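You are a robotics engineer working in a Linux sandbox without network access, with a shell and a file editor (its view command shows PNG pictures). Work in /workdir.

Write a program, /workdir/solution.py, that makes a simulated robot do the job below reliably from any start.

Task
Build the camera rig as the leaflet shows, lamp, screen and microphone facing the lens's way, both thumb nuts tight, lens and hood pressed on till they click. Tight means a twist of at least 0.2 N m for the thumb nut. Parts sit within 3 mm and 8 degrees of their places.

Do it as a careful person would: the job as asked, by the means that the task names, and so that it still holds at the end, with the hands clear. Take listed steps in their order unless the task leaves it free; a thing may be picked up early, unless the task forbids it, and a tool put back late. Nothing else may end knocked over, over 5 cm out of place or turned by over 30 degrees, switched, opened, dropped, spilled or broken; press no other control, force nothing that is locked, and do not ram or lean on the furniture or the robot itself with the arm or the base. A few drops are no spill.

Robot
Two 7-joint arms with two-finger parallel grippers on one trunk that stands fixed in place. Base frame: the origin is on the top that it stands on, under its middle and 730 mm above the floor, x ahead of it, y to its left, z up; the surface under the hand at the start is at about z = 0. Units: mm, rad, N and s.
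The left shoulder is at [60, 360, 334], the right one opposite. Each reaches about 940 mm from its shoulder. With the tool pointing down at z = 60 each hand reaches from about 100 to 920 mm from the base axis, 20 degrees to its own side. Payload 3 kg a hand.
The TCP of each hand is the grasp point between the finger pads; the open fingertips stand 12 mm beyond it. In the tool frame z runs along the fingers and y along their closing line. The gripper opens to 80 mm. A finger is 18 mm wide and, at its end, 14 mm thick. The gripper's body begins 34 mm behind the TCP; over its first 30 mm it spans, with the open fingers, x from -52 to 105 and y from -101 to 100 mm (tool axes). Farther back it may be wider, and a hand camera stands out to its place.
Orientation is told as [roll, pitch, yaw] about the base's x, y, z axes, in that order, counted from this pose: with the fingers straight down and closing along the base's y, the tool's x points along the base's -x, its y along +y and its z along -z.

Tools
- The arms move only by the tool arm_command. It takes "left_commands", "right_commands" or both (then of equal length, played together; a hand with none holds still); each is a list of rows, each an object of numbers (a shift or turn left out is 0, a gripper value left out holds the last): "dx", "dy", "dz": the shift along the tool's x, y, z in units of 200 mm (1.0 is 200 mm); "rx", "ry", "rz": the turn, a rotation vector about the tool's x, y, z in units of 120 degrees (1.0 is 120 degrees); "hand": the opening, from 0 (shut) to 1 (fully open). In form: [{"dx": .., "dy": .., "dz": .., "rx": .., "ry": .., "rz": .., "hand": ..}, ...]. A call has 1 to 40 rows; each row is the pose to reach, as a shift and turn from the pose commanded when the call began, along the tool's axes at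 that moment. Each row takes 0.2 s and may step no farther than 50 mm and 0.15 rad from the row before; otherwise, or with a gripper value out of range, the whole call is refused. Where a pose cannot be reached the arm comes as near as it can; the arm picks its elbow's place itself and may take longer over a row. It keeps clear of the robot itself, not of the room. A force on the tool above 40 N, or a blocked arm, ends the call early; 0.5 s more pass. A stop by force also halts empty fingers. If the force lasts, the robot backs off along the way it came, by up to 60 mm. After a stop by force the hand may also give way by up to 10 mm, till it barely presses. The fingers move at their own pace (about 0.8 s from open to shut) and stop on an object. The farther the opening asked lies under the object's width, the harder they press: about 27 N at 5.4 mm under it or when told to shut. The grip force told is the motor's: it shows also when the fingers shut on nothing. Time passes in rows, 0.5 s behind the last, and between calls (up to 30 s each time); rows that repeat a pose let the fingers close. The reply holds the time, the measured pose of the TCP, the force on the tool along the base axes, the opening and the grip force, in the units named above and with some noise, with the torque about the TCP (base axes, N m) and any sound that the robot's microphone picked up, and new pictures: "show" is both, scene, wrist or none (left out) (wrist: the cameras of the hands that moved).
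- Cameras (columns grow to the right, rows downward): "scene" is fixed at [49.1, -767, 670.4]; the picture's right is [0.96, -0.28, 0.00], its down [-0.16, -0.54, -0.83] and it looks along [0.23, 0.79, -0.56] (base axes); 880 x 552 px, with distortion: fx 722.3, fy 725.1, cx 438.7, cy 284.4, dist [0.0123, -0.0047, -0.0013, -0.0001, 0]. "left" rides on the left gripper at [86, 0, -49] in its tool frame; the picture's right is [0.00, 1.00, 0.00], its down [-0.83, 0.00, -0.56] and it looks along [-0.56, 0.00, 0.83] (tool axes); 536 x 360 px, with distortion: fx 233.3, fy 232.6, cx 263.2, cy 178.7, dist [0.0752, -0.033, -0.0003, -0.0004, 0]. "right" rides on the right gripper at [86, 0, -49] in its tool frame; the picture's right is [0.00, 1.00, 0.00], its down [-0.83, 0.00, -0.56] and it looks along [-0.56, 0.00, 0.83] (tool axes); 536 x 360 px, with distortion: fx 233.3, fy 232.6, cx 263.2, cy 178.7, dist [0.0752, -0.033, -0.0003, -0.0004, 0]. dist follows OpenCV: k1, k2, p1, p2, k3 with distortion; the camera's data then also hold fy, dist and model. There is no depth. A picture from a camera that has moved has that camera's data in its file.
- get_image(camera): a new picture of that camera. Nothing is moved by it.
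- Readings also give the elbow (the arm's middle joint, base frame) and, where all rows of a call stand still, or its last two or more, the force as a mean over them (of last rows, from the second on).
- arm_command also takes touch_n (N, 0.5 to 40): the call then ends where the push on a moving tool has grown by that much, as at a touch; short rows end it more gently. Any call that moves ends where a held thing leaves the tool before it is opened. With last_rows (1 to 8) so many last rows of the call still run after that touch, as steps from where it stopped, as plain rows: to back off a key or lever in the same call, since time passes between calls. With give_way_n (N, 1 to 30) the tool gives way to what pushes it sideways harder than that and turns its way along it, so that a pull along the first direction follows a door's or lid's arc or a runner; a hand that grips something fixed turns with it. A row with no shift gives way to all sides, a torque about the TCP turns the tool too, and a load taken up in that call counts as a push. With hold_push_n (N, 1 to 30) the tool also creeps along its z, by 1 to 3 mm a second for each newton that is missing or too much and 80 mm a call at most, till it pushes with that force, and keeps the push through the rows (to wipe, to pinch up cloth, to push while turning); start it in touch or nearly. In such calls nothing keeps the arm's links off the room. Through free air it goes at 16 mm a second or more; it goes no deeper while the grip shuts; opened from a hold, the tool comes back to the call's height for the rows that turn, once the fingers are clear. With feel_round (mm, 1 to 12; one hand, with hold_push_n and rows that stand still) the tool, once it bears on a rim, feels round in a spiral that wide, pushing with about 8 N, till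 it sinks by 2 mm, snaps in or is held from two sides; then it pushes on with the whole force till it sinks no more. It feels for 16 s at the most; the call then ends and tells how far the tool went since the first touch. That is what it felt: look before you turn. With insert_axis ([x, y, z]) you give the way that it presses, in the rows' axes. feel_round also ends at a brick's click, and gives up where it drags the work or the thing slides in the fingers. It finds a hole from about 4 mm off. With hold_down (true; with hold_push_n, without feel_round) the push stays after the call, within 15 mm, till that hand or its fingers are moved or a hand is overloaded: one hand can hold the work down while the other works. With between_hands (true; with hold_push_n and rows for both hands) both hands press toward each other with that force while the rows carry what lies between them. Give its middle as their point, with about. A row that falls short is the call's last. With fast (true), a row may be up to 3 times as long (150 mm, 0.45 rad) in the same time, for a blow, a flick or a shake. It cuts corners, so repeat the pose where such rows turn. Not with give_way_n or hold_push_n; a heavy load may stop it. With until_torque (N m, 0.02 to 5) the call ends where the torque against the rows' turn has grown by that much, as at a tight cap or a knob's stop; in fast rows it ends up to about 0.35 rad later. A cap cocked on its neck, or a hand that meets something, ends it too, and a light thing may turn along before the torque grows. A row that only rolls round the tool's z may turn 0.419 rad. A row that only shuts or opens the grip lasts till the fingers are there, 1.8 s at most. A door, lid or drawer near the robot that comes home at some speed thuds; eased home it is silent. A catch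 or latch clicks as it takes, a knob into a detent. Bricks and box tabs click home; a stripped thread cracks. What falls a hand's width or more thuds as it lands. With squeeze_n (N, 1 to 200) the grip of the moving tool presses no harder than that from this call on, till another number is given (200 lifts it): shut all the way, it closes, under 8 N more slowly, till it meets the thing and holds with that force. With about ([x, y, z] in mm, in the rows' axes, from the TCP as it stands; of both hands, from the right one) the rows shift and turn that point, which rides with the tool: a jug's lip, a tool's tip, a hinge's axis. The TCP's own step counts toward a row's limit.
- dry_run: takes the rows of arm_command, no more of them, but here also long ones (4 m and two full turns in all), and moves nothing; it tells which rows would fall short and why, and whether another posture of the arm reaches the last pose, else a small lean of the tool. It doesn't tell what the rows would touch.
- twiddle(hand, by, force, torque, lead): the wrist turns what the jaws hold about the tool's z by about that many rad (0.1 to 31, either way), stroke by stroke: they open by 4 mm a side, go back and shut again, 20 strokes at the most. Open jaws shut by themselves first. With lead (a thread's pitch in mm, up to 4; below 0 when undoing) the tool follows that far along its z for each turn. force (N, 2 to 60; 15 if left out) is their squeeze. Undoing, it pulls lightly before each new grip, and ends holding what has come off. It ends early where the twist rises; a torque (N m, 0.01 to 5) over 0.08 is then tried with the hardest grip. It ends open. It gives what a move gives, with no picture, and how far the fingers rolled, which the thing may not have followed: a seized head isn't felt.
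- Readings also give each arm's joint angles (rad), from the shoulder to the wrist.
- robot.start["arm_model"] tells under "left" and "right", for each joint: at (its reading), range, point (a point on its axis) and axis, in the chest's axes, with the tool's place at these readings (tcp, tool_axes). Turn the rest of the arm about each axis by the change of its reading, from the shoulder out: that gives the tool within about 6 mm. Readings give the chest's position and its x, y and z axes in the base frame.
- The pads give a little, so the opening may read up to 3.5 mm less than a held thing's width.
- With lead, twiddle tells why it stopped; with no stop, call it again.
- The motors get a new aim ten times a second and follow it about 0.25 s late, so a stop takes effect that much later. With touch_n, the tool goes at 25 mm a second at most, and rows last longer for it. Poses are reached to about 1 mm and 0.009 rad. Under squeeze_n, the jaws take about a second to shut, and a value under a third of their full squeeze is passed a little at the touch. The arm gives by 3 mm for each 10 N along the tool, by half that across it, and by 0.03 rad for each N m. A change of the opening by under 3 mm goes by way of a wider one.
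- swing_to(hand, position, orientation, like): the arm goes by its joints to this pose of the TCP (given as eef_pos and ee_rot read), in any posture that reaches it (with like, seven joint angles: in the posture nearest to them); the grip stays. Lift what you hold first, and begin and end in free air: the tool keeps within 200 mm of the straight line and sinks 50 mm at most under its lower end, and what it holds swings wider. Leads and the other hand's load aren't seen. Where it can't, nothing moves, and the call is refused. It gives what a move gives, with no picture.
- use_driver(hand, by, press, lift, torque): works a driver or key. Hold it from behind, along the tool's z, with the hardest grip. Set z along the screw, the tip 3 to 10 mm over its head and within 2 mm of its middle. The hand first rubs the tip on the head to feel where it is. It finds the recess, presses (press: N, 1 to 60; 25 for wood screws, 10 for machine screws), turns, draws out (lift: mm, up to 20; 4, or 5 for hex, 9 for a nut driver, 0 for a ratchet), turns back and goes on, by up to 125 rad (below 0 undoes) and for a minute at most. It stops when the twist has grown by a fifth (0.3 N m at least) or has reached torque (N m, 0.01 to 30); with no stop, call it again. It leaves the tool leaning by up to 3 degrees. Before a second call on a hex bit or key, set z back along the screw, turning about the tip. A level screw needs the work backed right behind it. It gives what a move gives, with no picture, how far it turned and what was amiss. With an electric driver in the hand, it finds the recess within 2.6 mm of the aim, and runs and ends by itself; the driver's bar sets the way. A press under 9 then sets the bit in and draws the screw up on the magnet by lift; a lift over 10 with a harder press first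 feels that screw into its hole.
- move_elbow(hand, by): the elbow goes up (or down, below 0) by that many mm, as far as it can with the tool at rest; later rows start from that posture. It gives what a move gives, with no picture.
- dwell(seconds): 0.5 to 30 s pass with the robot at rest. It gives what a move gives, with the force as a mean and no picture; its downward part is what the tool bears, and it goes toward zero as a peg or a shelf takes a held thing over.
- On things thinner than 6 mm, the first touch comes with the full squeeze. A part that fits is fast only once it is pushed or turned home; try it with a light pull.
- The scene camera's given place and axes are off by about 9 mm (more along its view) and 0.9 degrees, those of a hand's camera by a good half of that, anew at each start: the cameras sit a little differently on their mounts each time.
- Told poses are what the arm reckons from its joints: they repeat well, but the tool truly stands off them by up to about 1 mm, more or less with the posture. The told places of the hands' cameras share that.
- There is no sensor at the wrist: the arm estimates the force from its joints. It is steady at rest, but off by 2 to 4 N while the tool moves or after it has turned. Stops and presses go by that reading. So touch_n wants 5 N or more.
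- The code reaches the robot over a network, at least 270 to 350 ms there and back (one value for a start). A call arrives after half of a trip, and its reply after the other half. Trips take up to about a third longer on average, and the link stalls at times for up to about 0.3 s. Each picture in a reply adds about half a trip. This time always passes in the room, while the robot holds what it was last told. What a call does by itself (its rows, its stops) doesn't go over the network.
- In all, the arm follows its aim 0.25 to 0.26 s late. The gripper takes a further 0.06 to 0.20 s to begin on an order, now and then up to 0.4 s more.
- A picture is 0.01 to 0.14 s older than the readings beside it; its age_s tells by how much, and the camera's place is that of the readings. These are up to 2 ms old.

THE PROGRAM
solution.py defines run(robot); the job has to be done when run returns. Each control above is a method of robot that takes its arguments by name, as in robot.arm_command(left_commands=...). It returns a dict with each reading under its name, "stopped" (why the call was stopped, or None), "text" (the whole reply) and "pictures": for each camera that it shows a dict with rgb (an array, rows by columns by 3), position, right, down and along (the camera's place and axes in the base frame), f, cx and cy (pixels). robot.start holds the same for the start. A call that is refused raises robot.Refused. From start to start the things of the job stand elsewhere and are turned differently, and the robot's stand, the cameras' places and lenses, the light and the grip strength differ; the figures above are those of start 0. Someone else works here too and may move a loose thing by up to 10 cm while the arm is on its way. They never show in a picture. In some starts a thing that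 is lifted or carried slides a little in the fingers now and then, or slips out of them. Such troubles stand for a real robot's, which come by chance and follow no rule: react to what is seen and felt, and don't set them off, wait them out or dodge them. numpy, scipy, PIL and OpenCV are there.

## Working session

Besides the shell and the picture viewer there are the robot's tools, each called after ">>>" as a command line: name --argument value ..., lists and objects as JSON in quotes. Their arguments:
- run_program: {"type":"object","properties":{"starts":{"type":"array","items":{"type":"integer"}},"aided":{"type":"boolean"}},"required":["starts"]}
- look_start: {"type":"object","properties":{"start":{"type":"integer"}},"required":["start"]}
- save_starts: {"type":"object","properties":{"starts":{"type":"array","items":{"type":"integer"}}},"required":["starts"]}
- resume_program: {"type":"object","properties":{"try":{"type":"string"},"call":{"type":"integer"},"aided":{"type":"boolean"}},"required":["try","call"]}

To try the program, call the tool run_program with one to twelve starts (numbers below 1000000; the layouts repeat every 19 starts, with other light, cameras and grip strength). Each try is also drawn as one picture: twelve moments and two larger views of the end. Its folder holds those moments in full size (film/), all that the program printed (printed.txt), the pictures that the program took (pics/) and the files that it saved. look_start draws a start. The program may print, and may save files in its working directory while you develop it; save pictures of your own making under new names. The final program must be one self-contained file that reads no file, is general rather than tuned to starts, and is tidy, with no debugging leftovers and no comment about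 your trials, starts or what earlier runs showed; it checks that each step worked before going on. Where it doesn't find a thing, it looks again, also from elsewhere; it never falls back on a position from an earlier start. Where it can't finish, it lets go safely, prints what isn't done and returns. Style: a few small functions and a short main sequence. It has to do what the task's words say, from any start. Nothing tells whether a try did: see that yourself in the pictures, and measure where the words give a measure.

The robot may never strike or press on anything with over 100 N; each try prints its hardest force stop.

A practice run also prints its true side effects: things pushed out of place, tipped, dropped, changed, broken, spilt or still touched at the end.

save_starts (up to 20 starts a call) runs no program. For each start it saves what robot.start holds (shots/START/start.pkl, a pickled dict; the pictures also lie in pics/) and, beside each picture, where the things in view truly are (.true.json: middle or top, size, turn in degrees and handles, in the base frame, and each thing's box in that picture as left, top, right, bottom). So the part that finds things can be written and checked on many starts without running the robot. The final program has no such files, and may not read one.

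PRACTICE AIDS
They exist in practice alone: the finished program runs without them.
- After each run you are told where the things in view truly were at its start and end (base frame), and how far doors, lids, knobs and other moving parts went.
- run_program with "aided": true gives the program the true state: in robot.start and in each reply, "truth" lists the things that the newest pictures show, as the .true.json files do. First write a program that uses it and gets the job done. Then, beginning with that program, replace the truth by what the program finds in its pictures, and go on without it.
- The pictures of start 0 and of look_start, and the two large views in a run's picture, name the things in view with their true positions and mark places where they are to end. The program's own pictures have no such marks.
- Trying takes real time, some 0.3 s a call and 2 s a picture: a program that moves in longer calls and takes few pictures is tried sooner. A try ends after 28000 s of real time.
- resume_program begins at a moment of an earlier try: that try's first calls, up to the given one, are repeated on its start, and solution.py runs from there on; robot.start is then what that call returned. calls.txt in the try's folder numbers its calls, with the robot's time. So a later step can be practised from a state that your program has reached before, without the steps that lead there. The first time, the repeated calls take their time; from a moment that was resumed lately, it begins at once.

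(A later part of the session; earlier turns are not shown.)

```bash
cd /workdir; for s in 48 51 54 56; do echo "== $s"; grep -E "#|40 N|thud" runs/028_start$s/calls.log | grep -v -E "# (rig|push|off|grip|seated|opening|found|put down)" | cut -c1-230 | sed 's/^ *# //; s/  */ /g' | awk '/let fall/{p=1} p'; done
```

```text
== 48
>>>>> let fall release plate rig [390.47 -45.27 139.4 ]
66 t128 arm_command {'left_commands': 1} -> [388.4 -45. 156.6] F[ 0.6 1.8 -3.1] M[ 0.08 -0.35 -0.4 ] o56.5 g0.0 {'heard': 'thud'}
!!!!! the release plate is not where it was
finds 0.30@[375. -30. 10.] 0.50@[366. -39. 20.] 0.56@[376. -43. 11.] 0.35@[375. -44. 10.] 0.45@[539. -10. 35.] 0.85@[383. -44. 25.]
finds 0.28@[372. -39. 11.] 0.51@[366. -40. 20.] 0.50@[374. -41. 11.] 0.30@[373. -40. 11.] 0.35@[372. -54. 35.] 0.82@[383. -44. 24.]
look again release plate 0.82 [383.22 -44.49 13.96] [-0. -0.02 1. ]
>>>>> found release plate [383. -44. 24.] [-0. -0.02 1. ] truth [([383.0, -45.0, 25.0], 0)]
===== pick release plate right w32 tilt 36 cost 0.9
close-up release plate [0.91] [-0.64 -0.31 -0.11]
===== pick power bank right w32 tilt 12 cost 0.4
close-up power bank [1.04] [ 0.4 -0.17 -0.08]
===== pick camera left w53 tilt 12 cost 0.4
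close-up camera [0.94] [ 0.64 0.35 -0.16]
>>>>> let fall camera table [609.83 299.04 136.63]
!!!!! the camera is not where it was
finds 1.17@[627. 255. 39.] 0.52@[638. 256. 27.] 0.55@[616. 259. 39.] 0.38@[645. 264. 27.] 0.48@[620. 269. 55.] 0.47@[627. 272. 55.]
look again camera 1.17 [630.44 256.79 -0. ] [0. 0. 1.]
>>>>> found camera [627. 255. 39.] [0. 0. 1.] truth [([627.0, 255.0, 39.0], 90), ([236.0, 141.0, 21.0], 0), ([484.0, 116.0, 26.0], 0), ([628.0, -66.0, 133.0], 0)]
===== pick camera left w53 tilt 12 cost 0.5
close-up camera [1.01] [-0.51 -0.15 -0.03]
felt [ 0.8 0. -0.1 0.1 -0.8 0.6] None 
===== pick memory card left w2.2 tilt -0 cost 0.6
close-up memory card [1.15] [-0.07 0.09 -0.57]
>>>>> let fall memory card table [614.67 300.04 134.3 ]
186 t417 arm_command {'left_commands': 1} -> [608.1 303.9 150.2] F[ 1.5 0.4 -0.5] M[-0.13 0.33 -0.04] o26.2 g0.0 {'heard': 'thud'}
!!!!! the memory card is not where it was
finds 0.76@[640. 283. 16.] 1.14@[636. 285. 12.] 0.59@[633. 287. 16.] 0.55@[643. 293. 1.] 0.13@[535. 207. 21.]
look again memory card 1.14 [623.5 294.35 12. ] [ 0. 1. -0.]
>>>>> found memory card [636. 285. 12.] [ 0. 1. -0.] truth [([636.0, 284.0, 12.0], 90)]
##### turn over memory card 1 0 8 107 False
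##### set aside memory card 107
===== pick memory card left w32.0 tilt -0 cost 1.5
close-up memory card [1.04] [ 0.38 -0. 0. ]
close-up memory card [1.15] [0.73 0. 0. ]
##### turn over memory card 1 0 8 107 True
===== pick memory card left w2.2000000000000006 tilt -42 cost 2.5
close-up memory card [1.15] [-0.13 0. -0. ]
213 t471 arm_command {'left_commands': 12, 'touch_n': 9} -> [585.1 290.5 14.8] F[ 0.3 -0.5 1. ] M[ 0.07 -0.11 -0.07] o16.6 g0.0 stopped in row 12 (left hand): the force on the tool passed its limit at 40 N (the readings are from
214 t472 arm_command {'left_commands': 1, 'touch_n': 9} -> [585.9 290.4 14.8] F[0.3 0. 0.2] M[-0.06 0.02 -0.01] o16.6 g0.1 {'stops so far': '1, the hardest at 40 N'}
215 t473 arm_command {'left_commands': 1} -> [585.9 290.4 14.8] F[ 0.4 -0.5 0.1] M[-0.04 0.05 0. ] o1.2 g32.5 {'stops so far': '1, the hardest at 40 N'}
216 t474 arm_command {'left_commands': 3} -> [586. 291. 38.3] F[ 0.7 -0.4 -0.6] M[ 0.08 -0.07 0.1 ] o1.2 g31.8 {'stops so far': '1, the hardest at 40 N'}
217 t477 swing_to {'hand': 'left', 'position': [586.34, 349.21, 55.56]} -> [586.5 349.4 56. ] F[ 0.9 -2.2 -0.2] M[ 0.18 -0.09 0.33] o1.2 g31.8 {'stops so far': '1, the hardest at 40 N'}
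218 t479 swing_to {'hand': 'left', 'position': [562.32, 370.43, 63.3]} -> [562.8 370.4 63.6] F[ 1.4 -1.8 -1. ] M[0.19 0.29 0.12] o1.2 g32.3 {'stops so far': '1, the hardest at 40 N'}
219 t481 swing_to {'hand': 'left', 'position': [558.63, 343.58, 81.5]} -> [558.4 343.3 81.7] F[ 1.2 -0.8 -0.7] M[-0.12 0.3 -0.07] o1.2 g32.1 {'stops so far': '1, the hardest at 40 N'}
220 t483 swing_to {'hand': 'left', 'position': [607.92, 306.19, 134.0]} -> [608.2 306.1 134. ] F[-1. 0. 0.8] M[-0.17 0.09 0.29] o1.2 g32.4 {'stops so far': '1, the hardest at 40 N'}
221 t484 swing_to {'hand': 'left', 'position': [607.92, 306.19, 64.0]} -> [608.1 306.5 63.7] F[-0.5 -0.7 2.3] M[0.07 0.27 0.24] o1.2 g31.5 {'stops so far': '1, the hardest at 40 N'}
223 t486 arm_command {'left_commands': 1} -> [608. 306.4 63.8] F[-0.2 -0.9 2.2] M[0.09 0.29 0.25] o1.2 g31.8 {'stops so far': '1, the hardest at 40 N'}
224 t487 arm_command {'left_commands': 4, 'touch_n': 9} -> [608. 306.9 45.5] F[-0.5 0.5 -0.1] M[-0.04 0.08 -0.05] o1.2 g32.3 {'stops so far': '1, the hardest at 40 N'}
225 t490 arm_command {'left_commands': 11, 'touch_n': 6} -> [608.3 307. 41.9] F[ 0.8 -0.5 0.3] M[ 0.08 -0.05 0. ] o1.2 g31.7 stopped in row 9 (left hand): the force on the tool changed by as much as was asked; the commanded p
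226 t491 arm_command {'left_commands': 1} -> [608.3 307. 41.8] F[ 1.1 -0.5 -0.2] M[ 0.03 -0.04 -0.01] o16.2 g0.2 {'stops so far': '1, the hardest at 40 N'}
227 t493 arm_command {'left_commands': 4} -> [607.6 344. 83. ] F[-0.4 -0.6 -0.4] M[ 0.1 -0.32 -0.1 ] o16.2 g0.0 {'stops so far': '1, the hardest at 40 N'}
close-up memory card [0.2, 0.19, 0.03] [ 1.38 1.37 -4.52]
!!!!! the memory card is not where it was
229 t495 swing_to {'hand': 'left', 'position': [595.71, 379.6, 159.14]} -> [595.7 380.3 158.8] F[ 0.6 -0.1 -2.3] M[-0.01 -0.09 -0.06] o16.2 g0.0 {'stops so far': '1, the hardest at 40 N'}
231 t499 swing_to {'hand': 'left', 'position': [518.17, 313.11, 151.85]} -> [518.7 313.2 151.9] F[ 1.1 -0.2 0. ] M[ 0.03 -0.1 0.08] o16.2 g0.0 {'stops so far': '1, the hardest at 40 N'}
233 t503 swing_to {'hand': 'left', 'position': [580.67, 232.32, 159.14]} -> [580.8 232.2 159.3] F[ 0.6 -0.3 -0.9] M[-0.12 -0.14 0.23] o16.2 g0.0 {'stops so far': '1, the hardest at 40 N'}
finds 0.63@[580. 305. 16.] 0.42@[596. 315. 12.] 0.59@[580. 305. 16.] 1.25@[595. 304. 1.] 0.15@[535. 207. 21.]
look again memory card 1.25 [579.28 304.43 1.1 ] [-1. -0. -0.]
>>>>> found memory card [595. 304. 1.] [-1. -0. -0.] truth [([595.0, 304.0, 1.0], 90)]
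##### turn over memory card 3 0 3 30 False
##### set aside memory card 30
235 t510 swing_to {'hand': 'left', 'position': [330.0, 430.0, 480.0]} -> [329.4 430.2 480.6] F[ 1.9 -0.8 -0.7] M[ 0.17 -0.03 -0.01] o16.2 g0.1 {'stops so far': '1, the hardest at 40 N'}
== 51
>>>>> let fall power bank rig [440.89 -43.97 126. ]
!!!!! the power bank is not where it was
finds 0.52@[549. 27. 20.] 0.51@[555. 21. 16.] 0.47@[558. 57. 20.] 0.44@[558. -25. 30.] 1.19@[439. -44. 46.]
look again power bank 1.19 [438.93 -43.68 26.27] [-0. 0. 1.]
>>>>> found power bank [439. -44. 46.] [-0. 0. 1.] truth [([439.0, -43.0, 46.0], 0)]
===== pick power bank left w32 tilt 12 cost 0.6
close-up power bank [1.14] [ 0.22 -1.35 -0.03]
!!!!! the right arm finds no way to its side
!!!!! the right arm finds no way to its side
===== pick camera left w53 tilt 12 cost 0.2
close-up camera [0.81] [ 0.59 0.78 -0.19]
===== pick memory card left w2.2 tilt 24 cost 0.4
close-up memory card [1.05] [-0.66 -0.23 -0.41]
===== pick battery left w30 tilt 36 cost 0.8
close-up battery [1.15] [1.08 1.66 0.3 ]
>>>>> let fall battery rig [421.64 -66.22 173.2 ]
!!!!! the battery is not where it was
finds 0.19@[555. -27. 15.] 0.37@[566. 68. 21.] -0.12@[ 315. -234. 30.]
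look again battery 0.37 [566.12 67.91 42. ] [-0. 0. -1.]
finds 0.46@[ 400. -455. 21.] 0.17@[ 250. -447. 15.] 0.41@[ 400. -455. 21.] 0.43@[ 400. -469. 9.] 1.01@[ 449. -114. 24.]
look again battery 1.01 [ 467.94 -106.62 25.55] [-1. 0.03 -0.06]
>>>>> found battery [ 449. -114. 24.] [-1. 0.03 -0.06] truth [([449.0, -114.0, 23.0], 90)]
##### turn over battery 3 0 9 53 False
##### set aside battery 53
== 54
>>>>> let fall camera rig [390.82 45.82 199.22]
113 t218 arm_command {'left_commands': 1} -> [395.4 84.3 218.8] F[ 0.1 -0.2 -0.5] M[ 0. 0.13 -0.11] o71.0 g0.1 {'heard': 'thud'}
!!!!! the camera is not where it was
finds 0.32@[315. 56. 39.] 0.47@[297. 60. 27.] 0.35@[309. 52. 39.] 0.30@[299. 61. 27.] 0.26@[314. 46. 55.] 0.30@[325. 40. 55.] 0.81@[298. 60. 34.]
finds 0.32@[309. 56. 39.] 0.48@[297. 59. 27.] 0.33@[306. 57. 39.] 0.31@[301. 62. 27.] 0.21@[287. 39. 55.] 0.26@[293. 27. 55.] 0.78@[298. 59. 34.]
look again camera 0.78 [337.12 53.93 36.94] [-0.01 1. 0.01]
>>>>> found camera [298. 59. 34.] [-0.01 1. 0.01] truth [([299.0, 59.0, 34.0], 179), ([205.0, 239.0, 21.0], 0)]
##### turn over camera 1 4 4 42 False
##### set aside camera 42
===== pick camera left w64.31500000000001 tilt -0 cost 1.4
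close-up camera [0.86] [ 0.93 0.02 -0. ]
close-up camera [0.88] [-0.07 0. -0. ]
##### turn over camera 1 4 4 42 True
===== pick camera left w64.33513513513509 tilt 0 cost 1.9
close-up camera [1.03] [-1.24 0. 0. ]
close-up camera [0.95] [-0. -3.58 0. ]
##### turn over camera 4 0 8 282 False
##### set aside camera 282
##### set aside lens 0
===== pick lens right w48 tilt -0 cost 0.6
close-up lens [0.96] [ 0.15 -0.48 -0. ]
close-up lens [0.98] [ 0.76 -0.11 0. ]
##### set aside lens 0
===== pick lens right w48 tilt -0 cost 0.1
close-up lens [0.96] [-0.44 0.33 -0. ]
close-up lens [0.96] [ 0.62 0.27 -0. ]
##### set aside lens 0
===== pick lens right w48 tilt -0 cost 0.1
close-up lens [0.95] [-0.17 -0.15 -0. ]
close-up lens [0.97] [0.66 0.3 0. ]
##### set aside lens 0
===== pick lens right w48 tilt -0 cost 0.1
close-up lens [0.96] [ 0.03 0.24 -0. ]
close-up lens [0.96] [ 0.74 0.18 -0. ]
##### set aside lens 0
===== pick lens right w48 tilt -0 cost 0.1
close-up lens [0.98] [-0.32 -0.22 0. ]
close-up lens [0.95] [0.7 0.39 0. ]
##### set aside lens 0
===== pick lens right w48 tilt -0 cost 0.1
close-up lens [0.95] [-0.27 0.22 0. ]
close-up lens [0.94] [ 0.54 0.36 -0. ]
== 56
>>>>> let fall release plate table [593.68 413.35 149.64]
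63 t127 arm_command {'left_commands': 1} -> [594.5 400.5 149.9] F[-2. 1. 1.7] M[-0.12 0.01 -0.36] o80.0 g0.0 {'heard': 'thud'}
!!!!! the release plate is not where it was
finds 0.44@[601. 438. 10.] 0.34@[599. 449. 20.] 0.47@[603. 437. 11.] 0.91@[602. 439. 10.] 0.82@[602. 439. 10.]
finds 0.41@[605. 439. 10.] 0.32@[599. 449. 20.] 0.45@[603. 437. 11.] 0.89@[602. 439. 10.] 0.35@[564. 431. 35.] 0.81@[602. 439. 10.]
look again release plate 0.89 [602.26 439.05 21. ] [-0. -0. -1.]
>>>>> found release plate [602. 439. 10.] [-0. -0. -1.] truth [([602.0, 439.0, 11.0], 180)]
##### turn over release plate 3 4 15 140 True
===== pick release plate left w39.99999999999999 tilt 24 cost 2.6
close-up release plate [1.07] [ 0.32 -0.37 0.19]
close-up release plate [1.14] [-0. -0.55 0. ]
##### turn over release plate 4 0 11 246 False
##### set aside release plate 246
===== pick release plate left w40.00000000000001 tilt 78 cost 0.6
close-up release plate [1.3] [ 0. -0.05 -0. ]
close-up release plate [1.27] [-0. -0.39 0. ]
##### turn over release plate 4 0 11 245 True
===== pick release plate left w9.6 tilt 60 cost 1.6
close-up release plate [1.1] [-0. -0.25 0. ]
close-up release plate [0.89] [-1.21 0.37 -0.39]
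===== pick release plate right w32 tilt 48 cost 1.0
close-up release plate [0.92] [1.45 0.43 0.08]
===== pick power bank left w32 tilt -0 cost 0.5
close-up power bank [0.58, 0.48, 0.48] [ 2.39 -0.61 -2.23]
>>>>> let fall power bank table [571.89 405.01 139.04]
182 t406 arm_command {'left_commands': 1} -> [574.5 400. 150.3] F[-1.4 0.4 0.4] M[-0.06 0.02 0.03] o57.1 g0.0 {'heard': 'thud'}
!!!!! the power bank is not where it was
finds 0.73@[560. 459. 20.] 1.03@[566. 463. 16.] 0.75@[560. 461. 20.] 0.52@[562. 471. 30.]
look again power bank 1.03 [546.23 459.76 16. ] [0. 1. 0.]
>>>>> found power bank [566. 463. 16.] [0. 1. 0.] truth [([566.0, 463.0, 16.0], 90)]
##### turn over power bank 1 0 12 148 True
===== pick power bank left w60.40000000000001 tilt 72 cost 2.8
close-up power bank [1.12] [-1.32 0. 0. ]
close-up power bank [0.78] [-1.36 1.23 -0.4 ]
##### set aside power bank 12
===== pick power bank left w60 tilt 48 cost 0.8
close-up power bank [0.95] [ 0.65 -0.69 -0.69]
neighbour lens 0.15
!!!!! the lens is not where it was
finds 0.99@[186. 194. 26.] 0.48@[183. 194. 24.] 0.66@[186. 193. 26.]
look again lens 0.99 [186.09 193.66 0. ] [ 0. -0. 1.]
>>>>> found lens [186. 194. 26.] [ 0. -0. 1.] truth []
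##### set aside power bank 12
===== pick power bank left w32 tilt 48 cost 2.0
close-up power bank [1.31] [ 1.52 -0.4 0.94]
close-up power bank [1.32] [-0.31 0.31 0.56]
===== pick power bank left w32 tilt 12 cost 0.4
close-up power bank [0.93] [-1.2 0.05 -0.21]
===== pick camera left w53 tilt 12 cost 0.5
close-up camera [0.81] [ 1.53 1.23 -0.05]
===== pick memory card right w2.2 tilt -0 cost 0.6
close-up memory card [1.07] [ 0. -0.44 -0.19]
>>>>> let fall memory card rig [403.57 34.37 179.4 ]
!!!!! the memory card is not where it was
finds 0.44@[491. 5. 16.] 0.40@[491. 5. 16.] 0.15@[344. 221. 21.] 0.34@[399. 23. 98.]
look again memory card 0.44 [490.71 4.98 0. ] [0. 0. 1.]
finds 0.59@[ 333. -422. 16.] 0.50@[ 333. -418. 12.] 0.55@[ 333. -422. 16.] 0.56@[ 325. -362. 1.] 0.27@[344. 218. 21.] 0.36@[370. 18. 28.]
finds 0.60@[ 316. -417. 16.] 0.45@[ 327. -421. 12.] 0.48@[ 320. -433. 16.] 0.45@[ 324. -425. 1.] 0.09@[349. 225. 21.] -0.12@[ 322. -432. 80.]
look again memory card 0.60 [ 316.21 -416.62 -0. ] [ 0. -0. 1.]
finds 0.58@[ 327. -352. 16.] 0.42@[ 330. -443. 12.] 0.55@[ 327. -351. 16.] 0.55@[ 324. -433. 1.] 0.31@[343. 219. 21.] 0.69@[405. 34. 108.]
finds 0.26@[361. 70. 16.] 0.20@[360. 68. 12.] 0.22@[360. 51. 16.] 0.15@[357. -5. 1.] 0.27@[344. 216. 21.] 0.79@[406. 35. 108.]
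look again memory card 0.79 [405.95 33.94 123.57] [-0.05 0.02 -1. ]
>>>>> found memory card [406. 35. 108.] [-0.05 0.02 -1. ] truth [([405.0, 34.0, 106.0], 1)]
##### turn over memory card 2 1 8 86 True
===== pick memory card right w2.2000000000000015 tilt -66 cost 1.5
close-up memory card [1.2] [ 0.23 2.21 -0.92]
close-up memory card [1.27] [-0.63 0. -0. ]
##### turn over memory card 1 0 8 117 True
===== pick memory card left w2.2000000000000006 tilt -42 cost 3.1
close-up memory card [1.09] [ 0.82 0. -0. ]
472 t1070 arm_command {'left_commands': 12, 'touch_n': 9} -> [298.1 367.2 14.8] F[-1. -0.3 -0.1] M[0.02 0.12 0.02] o15.9 g0.0 stopped in row 12 (left hand): the force on the tool passed its limit at 40 N (the readings are from a
473 t1071 arm_command {'left_commands': 1, 'touch_n': 9} -> [298.3 367.1 14.8] F[-0.5 2. 3.1] M[ 0.02 -0.03 0. ] o15.9 g0.2 {'stops so far': '1, the hardest at 40 N'}
474 t1072 arm_command {'left_commands': 1} -> [298.2 365.9 14.8] F[-0.8 0.5 -0.3] M[-0.13 -0.08 0.1 ] o1.2 g34.4 {'stops so far': '1, the hardest at 40 N'}
475 t1074 arm_command {'left_commands': 3} -> [297.4 366.3 37.9] F[-1.4 0.4 -1.2] M[-0.06 -0.13 0.04] o1.2 g34.0 {'stops so far': '1, the hardest at 40 N'}
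476 t1075 swing_to {'hand': 'left', 'position': [297.4, 366.43, 107.96]} -> [298. 366.3 107.6] F[-1.1 0. -1.8] M[-0.13 -0.05 0.12] o1.2 g33.9 {'stops so far': '1, the hardest at 40 N'}
477 t1077 swing_to {'hand': 'left', 'position': [378.16, 387.64, 103.52]} -> [378. 387.5 103.7] F[-0.7 -1.8 0.2] M[ 0.24 -0.28 0.22] o1.2 g34.1 {'stops so far': '1, the hardest at 40 N'}
478 t1079 swing_to {'hand': 'left', 'position': [460.05, 393.06, 94.36]} -> [460.4 393.1 94.1] F[ 3.1 -2.8 0.9] M[0.44 0.09 0.1 ] o1.2 g34.3 {'stops so far': '1, the hardest at 40 N'}
479 t1082 swing_to {'hand': 'left', 'position': [539.77, 384.34, 80.72]} -> [540.1 384.4 80. ] F[ 4.8 -4. 2.5] M[0.74 0.22 0.15] o1.2 g33.4 {'stops so far': '1, the hardest at 40 N'}
480 t1084 swing_to {'hand': 'left', 'position': [613.89, 362.56, 64.0]} -> [613.7 362.6 63.4] F[ 6.2 -3.6 1.9] M[0.77 0.5 0.13] o1.2 g34.3 {'stops so far': '1, the hardest at 40 N'}
482 t1088 swing_to {'hand': 'right', 'position': [614.79, -200.61, 410.94]} -> [ 614. -201.3 410.9] F[ 1. 0.4 -2.4] M[ 0.02 -0.03 -0.52] o16.6 g0.1 {'stops so far': '1, the hardest at 40 N'}
483 t1092 swing_to {'hand': 'right', 'position': [479.72, 276.13, 130.5]} -> [480.2 275.8 130.7] F[ 1.2 -1.3 -2.8] M[ 0.32 -0.23 -0.01] o16.6 g0.0 {'stops so far': '1, the hardest at 40 N'}
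484 t1093 swing_to {'hand': 'right', 'position': [472.78, 304.07, 66.96]} -> [473.5 303.7 67.5] F[ 0.2 -1.5 -1.4] M[ 0.19 -0.35 -0.16] o16.6 g0.0 {'stops so far': '1, the hardest at 40 N'}
486 t1098 swing_to {'hand': 'right', 'position': [403.81, -172.13, 278.86]} -> [ 404.4 -171.7 279.4] F[ 0.5 1.5 -0.2] M[ 0.01 0.07 -0.56] o16.6 g0.1 {'stops so far': '1, the hardest at 40 N'}
487 t1101 swing_to {'hand': 'right', 'position': [330.0, -430.0, 480.0]} -> [ 329.7 -430. 479.8] F[ 0.9 0.9 -2.3] M[ 0.09 -0.18 -0.4 ] o16.6 g0.0 {'stops so far': '1, the hardest at 40 N'}
488 t1102 arm_command {'left_commands': 1} -> [613.6 362.5 63.6] F[ 7.2 -5.3 2.6] M[0.89 0.55 0.03] o1.2 g34.0 {'stops so far': '1, the hardest at 40 N'}
489 t1104 arm_command {'left_commands': 4, 'touch_n': 9} -> [614. 363.2 45.5] F[-0.5 0.9 0.7] M[-0.01 -0.1 0.04] o1.2 g34.3 {'stops so far': '1, the hardest at 40 N'}
490 t1106 arm_command {'left_commands': 11, 'touch_n': 6} -> [614.6 363.6 40.4] F[-0.3 -0.7 -0.5] M[0.08 0.08 0. ] o1.2 g34.2 stopped in row 9 (left hand): the force on the tool changed by as much as was asked; the commanded pos
491 t1108 arm_command {'left_commands': 1} -> [613.6 363.3 40.3] F[ 0. -0.1 -0.6] M[ 0.06 0.09 -0.02] o16.2 g0.1 {'stops so far': '1, the hardest at 40 N'}
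492 t1109 arm_command {'left_commands': 4} -> [614. 400.3 81.9] F[ 0. -0.5 -2.1] M[-0.03 0.04 0.01] o16.2 g0.1 {'stops so far': '1, the hardest at 40 N'}
close-up memory card [1.3] [ 0.18 -3.13 -0.73]
===== pick memory card left w2.2 tilt -0 cost 0.3
494 t1112 arm_command {'left_commands': 1} -> [613.9 400.4 81.9] F[-0.1 -0.5 -2. ] M[-0.01 0.07 0. ] o16.2 g0.2 {'stops so far': '1, the hardest at 40 N'}
495 t1114 swing_to {'hand': 'left', 'position': [614.06, 357.18, 90.0]} -> [614.1 357.3 90.2] F[-1.2 3.7 -1. ] M[-0.26 0.2 -0.11] o16.2 g0.1 {'stops so far': '1, the hardest at 40 N'}
496 t1115 arm_command {'left_commands': 1} -> [614. 357.3 90. ] F[-0.7 3. -0.5] M[-0.16 0.24 -0.11] o16.2 g0.1 {'stops so far': '1, the hardest at 40 N'}
close-up memory card [0.95] [0.29 5.93 0.7 ]
498 t1119 arm_command {'left_commands': 12, 'touch_n': 9} -> [614.7 363.1 34.1] F[ 0.9 -0.1 -0.3] M[0.14 0.03 0.03] o16.2 g0.1 {'stops so far': '1, the hardest at 40 N'}
499 t1120 arm_command {'left_commands': 1} -> [614.5 363.1 33.9] F[ 1.1 0. -0.2] M[0.12 0.07 0.03] o1.2 g34.0 {'stops so far': '1, the hardest at 40 N'}
500 t1122 arm_command {'left_commands': 3} -> [614.1 363.1 57.7] F[ 0.4 -1. -2.6] M[ 0.17 0.03 -0.11] o1.2 g33.9 {'stops so far': '1, the hardest at 40 N'}
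501 t1124 swing_to {'hand': 'left', 'position': [554.72, 380.31, 58.0]} -> [554.7 380. 58. ] F[ 1. -0.6 -1.1] M[0.19 0.14 0. ] o1.2 g34.4 {'stops so far': '1, the hardest at 40 N'}
503 t1125 arm_command {'left_commands': 1} -> [554.6 380.1 57.8] F[ 1.1 -0.2 -1.3] M[ 0.16 0.13 -0.04] o1.2 g34.5 {'stops so far': '1, the hardest at 40 N'}
504 t1127 arm_command {'left_commands': 4, 'touch_n': 9} -> [554.3 381.3 40.1] F[-1.3 -0.8 1. ] M[ 0.11 -0.13 0.11] o1.2 g34.5 {'stops so far': '1, the hardest at 40 N'}
505 t1130 arm_command {'left_commands': 12, 'touch_n': 6} -> [554.8 381.2 33.9] F[ 0. -0.7 1.2] M[ 0.02 -0.06 -0.05] o1.2 g34.0 stopped in row 10 (left hand): the force on the tool changed by as much as was asked; the commanded
506 t1131 arm_command {'left_commands': 1} -> [554.7 381.2 33.9] F[ 0.1 -0.8 0.4] M[ 0.04 -0.08 -0.05] o16.2 g0.1 {'stops so far': '1, the hardest at 40 N'}
507 t1133 arm_command {'left_commands': 4} -> [554. 380.8 90.2] F[ 0.1 0.6 -1. ] M[-0.22 -0.17 -0.08] o16.2 g0.0 {'stops so far': '1, the hardest at 40 N'}
close-up memory card [1.14] [0.17 1.2 0.32]
509 t1137 swing_to {'hand': 'left', 'position': [330.0, 430.0, 480.0]} -> [329.5 430. 480.6] F[-4.2 0.6 -2.8] M[-0.44 -0.85 -0.35] o16.2 g0.0 {'stops so far': '1, the hardest at 40 N'}
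```

```bash
cd /workdir; ls; wc -l dev/[a-m]_*.py
```

```text
dev
dev_bak_023
dev_bak_025b
dev_bak_026
dev_bak_027
pics
runs
shots
solution.py
start0
v
    90 dev/a_geometry.py
   133 dev/b_shapes.py
   105 dev/c_arm.py
   216 dev/d_motion.py
   303 dev/e_vision.py
    94 dev/f_parts.py
    75 dev/g_survey.py
   197 dev/h_find.py
   184 dev/i_bench.py
   292 dev/j_plan.py
   354 dev/k_hands.py
   233 dev/l_steps.py
   122 dev/m_main.py
  2398 total
```

```bash
cd /workdir; cat dev/l_steps.py dev/m_main.py
```

```text
from k_hands import *
# ---------------------------------------------------------------- making room for a step


def clear_way(bench, part, step=None, depth=0):
    """Moves one thing that keeps the part from being picked up or put on, or else the part itself."""
    others, options = loose_parts(bench, part), holds(part)
    square = picks_of(bench, part, options, others)
    ends = [note_blockers(square or awkward_picks(bench, part, others), others)]
    if step and square:
        ends.append(note_blockers(places_for(bench, part, step, options, others), others))
        if not ends[1] or (in_holder(part) and not best_pair(*ends)):
            return tow_rig(bench, part)
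    if depth > 2 or (not ends[0] and (np.linalg.norm(part.centre - bench.rig()[0].centre) > 220 or part.points()[:, 2].min() > 8)):
        raise Stuck(f'no hand gets at the {part.name}')
    if not ends[0]:
        return tow_rig(bench, part, lambda pose: is_free(imagined(bench, pose, part), part))
    stops = len(ends) > 1 and best_pair(*ends) or [cheapest(end) for end in ends]
    blockers = [thing for stop in stops for thing in stop.blockers]
    if not square and not blockers:
        log('##### askew', part.name)  # dev
        pick(bench, part, stops[0])
        return put_away(bench, stops[0].arm)
    nearest = min(others, key=lambda thing: min(np.linalg.norm(thing.centre - stop.pose[:3, 3]) for stop in stops))
    set_aside(bench, min(blockers, key=lambda thing: -thing.centre[2], default=nearest), depth=depth + 1)


def move_to(bench, part, targets, depth=0):
    """Carries a part to the first of the targets (sets of poses on the table) that it can be carried to; a hemmed-in one to any free spot."""
    start = part.centre
    for _ in range(6):
        picks = picks_of(bench, part, holds(part))
        if picks:
            break
        clear_way(bench, part, depth=depth)
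        if np.linalg.norm(part.centre - start) > 30:
            return
    else:
        raise Stuck(f'no hand gets at the {part.name}')
    options = list({stop.hold: None for stop in sorted(picks, key=lambda stop: stop.cost)})[:12]
    for poses in targets:
        pair = best_pair(picks, stops_at(bench, part, poses, options, 14, 24))
        if pair:
            pick(bench, part, pair[0])
            return put_down(bench, pair[0].arm, [pair[1].part_pose[None]])
    raise Stuck(f'there is no room for the {part.name}')


def set_aside(bench, part, places=(), depth=0):
    """Moves a part to a free spot; with places, turned so that it can be carried from there to one of them."""
    def targets():
        options = list({stop.hold: None for stop in sorted(places, key=lambda stop: stop.cost)})[:6]
        for poses in free_spots(bench, part, rest_of(part)):
            onward = places and best_pair(stops_at(bench, part, poses, options, 14, 24), places)
            if onward or not places:
                yield onward[0].part_pose @ symmetries(part.name) if onward else poses

    log('##### set aside', part.name, len(places))  # dev
    move_to(bench, part, targets(), depth)


def turn_over(bench, part):
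    """Brings a fallen part a quarter turn nearer to standing, or else to where that can be done."""
    rest = next_rest(part)
    options = fallen_holds(part.name, rest_of(part), rest)
    places = stops_at(bench, part, np.vstack(list(free_spots(bench, part, rest, 5))), options, 14, 24)
    pair = best_pair(picks_of(bench, part, options), places)
    log('##### turn over', part.name, rest_of(part), rest, len(options), len(places), bool(pair))  # dev
    if pair is None:
        return set_aside(bench, part, places)
    pick(bench, part, pair[0])
    put_down(bench, pair[0].arm, [pair[1].part_pose[None]])


def stand_up(bench):
    """Stands all parts upright that have fallen over."""
    for _ in range(10):
        fallen = [part for part in loose_parts(bench) if has_fallen(part.name, part.pose)]
        if not fallen:
            return
        turn_over(bench, fallen[0])
    raise Stuck(f'the {fallen[0].name} does not get upright')


def arrange(bench, step):
    """Moves things till a part for the step can be carried to its seat in one go. Returns that part and where to pick it."""
    for _ in range(8):
        parts = [part for part in bench.named(step.name) if part.parent is None]
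        options = holds(parts[0])
        places = {part: places_for(bench, part, step, options) for part in parts}
        picks = {part: picks_of(bench, part, options) for part in parts}
        pairs = {part: best_pair(picks[part], places[part]) for part in parts}
        part = min(parts, key=lambda part: sum(stop.cost for stop in pairs[part]) if pairs[part] else 1e3 - bool(picks[part]))
        if pairs[part]:
            return part, pairs[part][0]
        if picks[part] and places[part] and not in_holder(part):
            set_aside(bench, part, places[part])
        else:
            clear_way(bench, part, step)
    raise Stuck(f'the way of the {step.name} stays blocked')


def imagined(bench, base_pose, but=None):
    """A copy of the bench to think with, the rig at another pose; one thing may be shared."""
    trial, twins = copy.copy(bench), {thing: thing if thing is but else copy.copy(thing) for thing in bench.things}
    trial.things = list(twins.values())
    for twin in trial.things:
        twin.parent = twins.get(twin.parent, twin.parent)
    trial.named('baseplate')[0].local = base_pose
    return trial


def built_in_thought(trial, steps):
    """Gives each step with the loose parts for it; then one of them counts as fitted."""
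    for step in steps:
        parts = [part for part in trial.named(step.name) if part.parent is None]
        yield step, parts
        parts[0].parent, parts[0].local, parts[0].shape = trial.named(step.host)[0], step.seat, SHAPES[step.name]


def can_fit(trial, part, step, options):
    """Whether a part can be put on once the other loose ones are out of the way; one from a holder must get there in one go."""
    places = places_for(trial, part, step, options, loose_parts(trial))
    return best_pair(picks_of(trial, part, options, loose_parts(trial)), places) if places and in_holder(part) else places


def has_room(trial):
    """Whether the next step, and those after it that need most room, can be done."""
    steps = STEPS[len(trial.rig()) - 1:]
    return all(any(can_fit(trial, parts[0], step, holds(parts[0])[k::5]) for k in range(5))
               for step, parts in built_in_thought(trial, steps) if step is steps[0] or step.name in (*TIGHT_SPOTS, *HOLDERS))


def is_free(trial, part):
    """Whether a hand gets at a part once the other loose ones are out of the way."""
    return picks_of(trial, part, holds(part), loose_parts(trial)) or awkward_picks(trial, part, loose_parts(trial))


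def rescue_parts(bench):
    """Sets aside the parts that no hand could get at once the rig has grown beside them."""
    base = bench.named('baseplate')[0]
    trial, shut_in = imagined(bench, base.pose), {}
    for _, parts in built_in_thought(trial, STEPS):
        for part in parts:
            if part.name not in HOLDERS and np.linalg.norm(part.centre - base.centre) < 220 and not picks_of(trial, part, holds(part), loose_parts(trial)):
                shut_in[bench.things[trial.things.index(part)]] = True
    log('##### shut in', [part.name for part in shut_in])  # dev
    for part in shut_in:
        with contextlib.suppress(Stuck):
            set_aside(bench, part)


# ---------------------------------------------------------------- towing the rig, which is too heavy to carry

POST = np.array([55, 38, 0])


def trail(pose, bearing, length):
    """Poses of the baseplate as its post is drawn along a bearing and its far corner drags behind."""
    post, yaw, poses = apply(pose, POST), heading(pose), []
    for _ in range(0, length + 1, 5):
        poses.append(shift(*post[:2]) @ turn(Z, yaw) @ shift(*-POST))
        post = post + 5 * turn(Z, bearing)[:3, 0]
        yaw += np.degrees(5 / 160 * np.sin(np.radians(bearing - yaw) - np.arctan2(POST[1], POST[0])))
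    return np.array(poses)


def tow_routes(bench):
    """Trails that keep the rig off the furniture and the robot, with the loose parts in their way; the easiest first."""
    base, loose, routes = bench.named('baseplate')[0], loose_parts(bench), []
    fixed = bench.obstacles(bench.arms[0], loose + bench.rig())
    body = np.vstack([carried(cover(thing.shape)[::3], inv(base.pose) @ thing.pose) for thing in bench.rig()] + [balls(span(-100, 100, 7), (-60, 60), 8, 1)])
    body, front = body[body[:, 2] > 7], balls(span(-40, 40, 20), span(-170, -70, 20), (50, 110), 5)
    for aside, length in itertools.product(span(-120, 120, 15), (40, 70, 100, 130, 160, 190)):
        poses = trail(base.pose, heading(base.pose) + 35 + aside, length)
        rooms, swept = fixed.hand_room(poses[::2], body), cKDTree(apply(poses[::2], body[:, :3]).reshape(-1, 3))
        from_trunk = min(swept.query(arm.chain.points[0] * [1, 1, 0])[0] for arm in bench.arms)
        if (rooms > np.minimum(rooms[0] - 2, 6)).all() and from_trunk > 125:
            blockers = [part for part in loose if swept.query(part.points()[::5], distance_upper_bound=14)[0].min() < 14]
            effort = len(blockers) + length / 100 + (aside / 85) ** 2 + max(0, 190 - from_trunk) / 25
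            routes.append((effort - fixed.hand_room(poses[-1:], front)[0] / 8, poses, blockers))
    return [route[1:] for route in sorted(routes, key=lambda route: route[0])]


def tow_stop(bench, poses):
    """The best stop at the post from which the arm can follow the whole trail."""
    base = bench.named('baseplate')[0]
    for stop in sorted(stops_at(bench, base, poses[:1], holds(base, TILTS[3:-3]), 14, 0, lifted=False), key=lambda stop: stop.cost):
        arm, obstacles = stop.arm, bench.obstacles(stop.arm, bench.rig(), parked=True)
        q, ok = arm.chain.solve(poses @ stop.hold.pose, np.tile(stop.postures[0], (len(poses), 1)))
        if ok.all() and arm.chain.slack(q).min() > 0.15 and obstacles.arm_room(arm.chain, q, hand_balls(stop.opening)).min() > 0:
            return stop


def tow(bench, stop, poses):
    """Draws the rig along by its post, pulling up so that the table bears less of it."""
    arm, base = stop.arm, bench.named('baseplate')[0]
    log('===== tow', arm.side, poses[0, :2, 3], heading(poses[0]), poses[-1, :2, 3], heading(poses[-1]))  # dev
    arm.set_opening(stop.opening)
    enter(bench, stop, False)
    arm.reach(arm.way_back[0])
    gauge_rig(bench, [bench.look(arm)])
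    way = base.pose @ inv(poses[0]) @ poses @ stop.hold.pose
    arm.reach(moved(way[0], 0.6 * stop.empty[0]), way[0], step=5, touch_n=9)
    arm.set_opening(0)
    arm.move(*moved(way, 6 * Z), step=5)
    arm.move(moved(arm.aim, (way[0, 2, 3] - arm.aim[2, 3]) * Z))
    end = arm.pose @ inv(stop.hold.pose)
    base.local = shift(*end[:2, 3]) @ turn(Z, heading(end))
    arm.set_opening(stop.opening + 10)
    leave(arm, stop.empty @ (way[0, :3, :3] @ arm.aim[:3, :3].T))
    gauge_rig(bench, [bench.look(arm)] + look_round(bench, base.centre, 220), 12)


def tow_rig(bench, part, frees=None):
    """Clears a route and tows the rig to where it has room for the coming steps, or at least where it frees a part."""
    roomy = lambda pose: has_room(imagined(bench, pose))
    tests = [lambda pose: roomy(pose) and frees(pose), frees] if frees else [roomy]
    routes = [] if len(bench.kept_free) else [route for route in tow_routes(bench) if not (frees and part in route[1])]
    for suits, (poses, blockers) in itertools.product(tests, routes):
        stop = tow_stop(bench, poses)
        if stop and suits(poses[-1]):
            log('##### tow route', [blocker.name for blocker in blockers])  # dev
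            bench.kept_free = poses
            try:
                for blocker in blockers:
                    set_aside(bench, blocker)
            except Stuck:
                continue
            finally:
                bench.kept_free = poses[:0]
            return tow(bench, stop, poses)
    raise Stuck(f'the rig leaves no room for the {part.name}')
from l_steps import *
import traceback  # dev
# ---------------------------------------------------------------- the job

PATIENCE = 900  # seconds of computing that one task may take
LEVELS = (5, 14, 26, 54, 90, 113)  # heights at which a part may come to lie on the rig


def square(centre, half):
    return centre[:2] - half, centre[:2] + half


def find_lost(bench, thing, views, area):
    """The likeliest place in an area of a thing with all that rides on it: how well it is borne out, and a stand-in there.

    A bare part may lie any way up, also on the rig.
    """
    group = [other for other in bench.things if thing in other.lineage()]
    shape = Shape(*[solid.placed(inv(thing.pose) @ other.pose) for other in group for solid in other.shape.solids])
    others, is_bare = [other for other in bench.standing() if other not in group], thing in loose_parts(bench)
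    votes = Votes(views, others, *area)
    finds = [find(thing.name, shape, rest, votes, views, others) for rest in (rests(thing.name) if is_bare else [shift(z=-shape.points[:, 2].min())])]
    for holder in bench.named('holder') * (is_bare and thing.name in HOLDERS):
        slotted = Thing(thing.name, shape, holder.pose)
        finds.append((settle(slotted, views, others), slotted))
    finds = [(belief - 0.04 * (found.pose[2, 2] < 0.98), found) for belief, found in finds if found and len(showing(views, found)) > 1]
    if is_bare and all(belief < 0.95 for belief, _ in finds):
        base, *fitted = bench.rig()
        levels = [level for level in LEVELS if level <= max([26] + [part.points()[:, 2].max() for part in fitted])]
        masking = [other for other in others if other is not base and (other not in fitted or other.shape.colours[0] == shape.colours[0])]
        belief, found = find_aslant(thing.name, levels, square(base.centre, 170) if np.ptp(area, axis=0).max() > 600 else area, views, others, masking)
        finds.append((belief - 0.12, found))
    log('finds', *[f'{b:.2f}@{t.centre.round()}' for b, t in finds])  # dev
    return max(finds, key=lambda find: find[0], default=(0, None))


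def look_again(bench, thing):
    """Finds a thing that is no longer where it was: first round that place, then all over the table. A doubtful find is looked at closely."""
    place, radius = thing.centre * [1, 1, 0], thing.shape.radius
    for stray in (None, 0, 70):
        views = look_round(bench, place, 240 + radius) if stray is None else take_survey(bench, stray)
        belief, found = find_lost(bench, thing, views, square(place, 170 + radius) if stray is None else table_area(bench))
        if 0.5 < belief < 0.95:
            belief, found = find_lost(bench, thing, showing(views, found, 3) + look_round(bench, found.centre, 180 + radius), square(found.centre, 30 + radius))
        log('look again', thing.name, belief, found and found.pose[:3, 3], found and found.pose[2, :3])  # dev
        if belief > 0.68:
            thing.local = found.pose
            return
    raise Stuck(f'the {thing.name} is nowhere to be seen')


def recover(bench, trouble):
    """Gets the hands out of where they are, and finds what was lost."""
    if isinstance(trouble, Lost) and trouble.thing not in bench.lost:
        bench.lost.append(trouble.thing)
    for arm in bench.arms:
        if arm.held and arm.is_empty():
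            bench.lost += [arm.held] * (arm.held not in bench.lost)
            arm.held.parent, arm.held.local = None, shift(*arm.held.centre[:2])
            arm.held, arm.load = None, arm.load[:0]
        arm.back_out()
    while bench.lost:
        look_again(bench, bench.lost[0])
        bench.lost.pop(0)


def persist(bench, task, *arguments):
    """Does a task, starting it afresh after any trouble."""
    trouble, bench.deadline = None, time.process_time() + PATIENCE
    for _ in range(10):
        try:
            if trouble:
                recover(bench, trouble)
            return task(bench, *arguments)
        except Stuck:
            raise
        except (Trouble, bench.robot.Refused, ArithmeticError, LookupError, ValueError) as new:
            trouble = new
            log(traceback.format_exc()) if not isinstance(new, Trouble) else None  # dev
            print(f'{trouble}; trying again')
            log('!!!!!', trouble)  # dev
    raise Stuck(str(trouble))


def carry_out(bench, step):
    for arm in bench.arms:
        if arm.held and arm.held.name == step.name and places_for(bench, arm.held, step, [arm.hold]):
            return put_on(bench, arm, step)
        if arm.held:
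            put_away(bench, arm)
    stand_up(bench)
    part, stop = arrange(bench, step)
    pick(bench, part, stop)
    put_on(bench, stop.arm, step)


def withdraw(bench, arm):
    """Stands down what the hand holds and takes the arm to its side."""
    arm.back_out()
    if arm.held:
        put_away(bench, arm)
    bench.park(arm)


def run(robot):
    bench, to_do = Bench(robot), list(STEPS)
    bench, to_do = begin(bench, to_do, globals())  # dev
    try:
        persist(bench, explore)
        persist(bench, rescue_parts)
        while to_do:
            bench.done = len(STEPS) - len(to_do); save(bench, f'_{bench.done}')  # dev
            persist(bench, carry_out, to_do[0])
            to_do.pop(0)
    except Stuck as trouble:
        print(f'Stopped, because {trouble}. Not fitted: {", ".join(step.name for step in to_do)}.')
    for arm in sorted(bench.arms, key=lambda arm: not arm.held):
        try:
            persist(bench, withdraw, arm)
        except Stuck as trouble:
            print(f'The {arm.side} arm stays where it is, because {trouble}.')
    save(bench, '_end')  # dev
```

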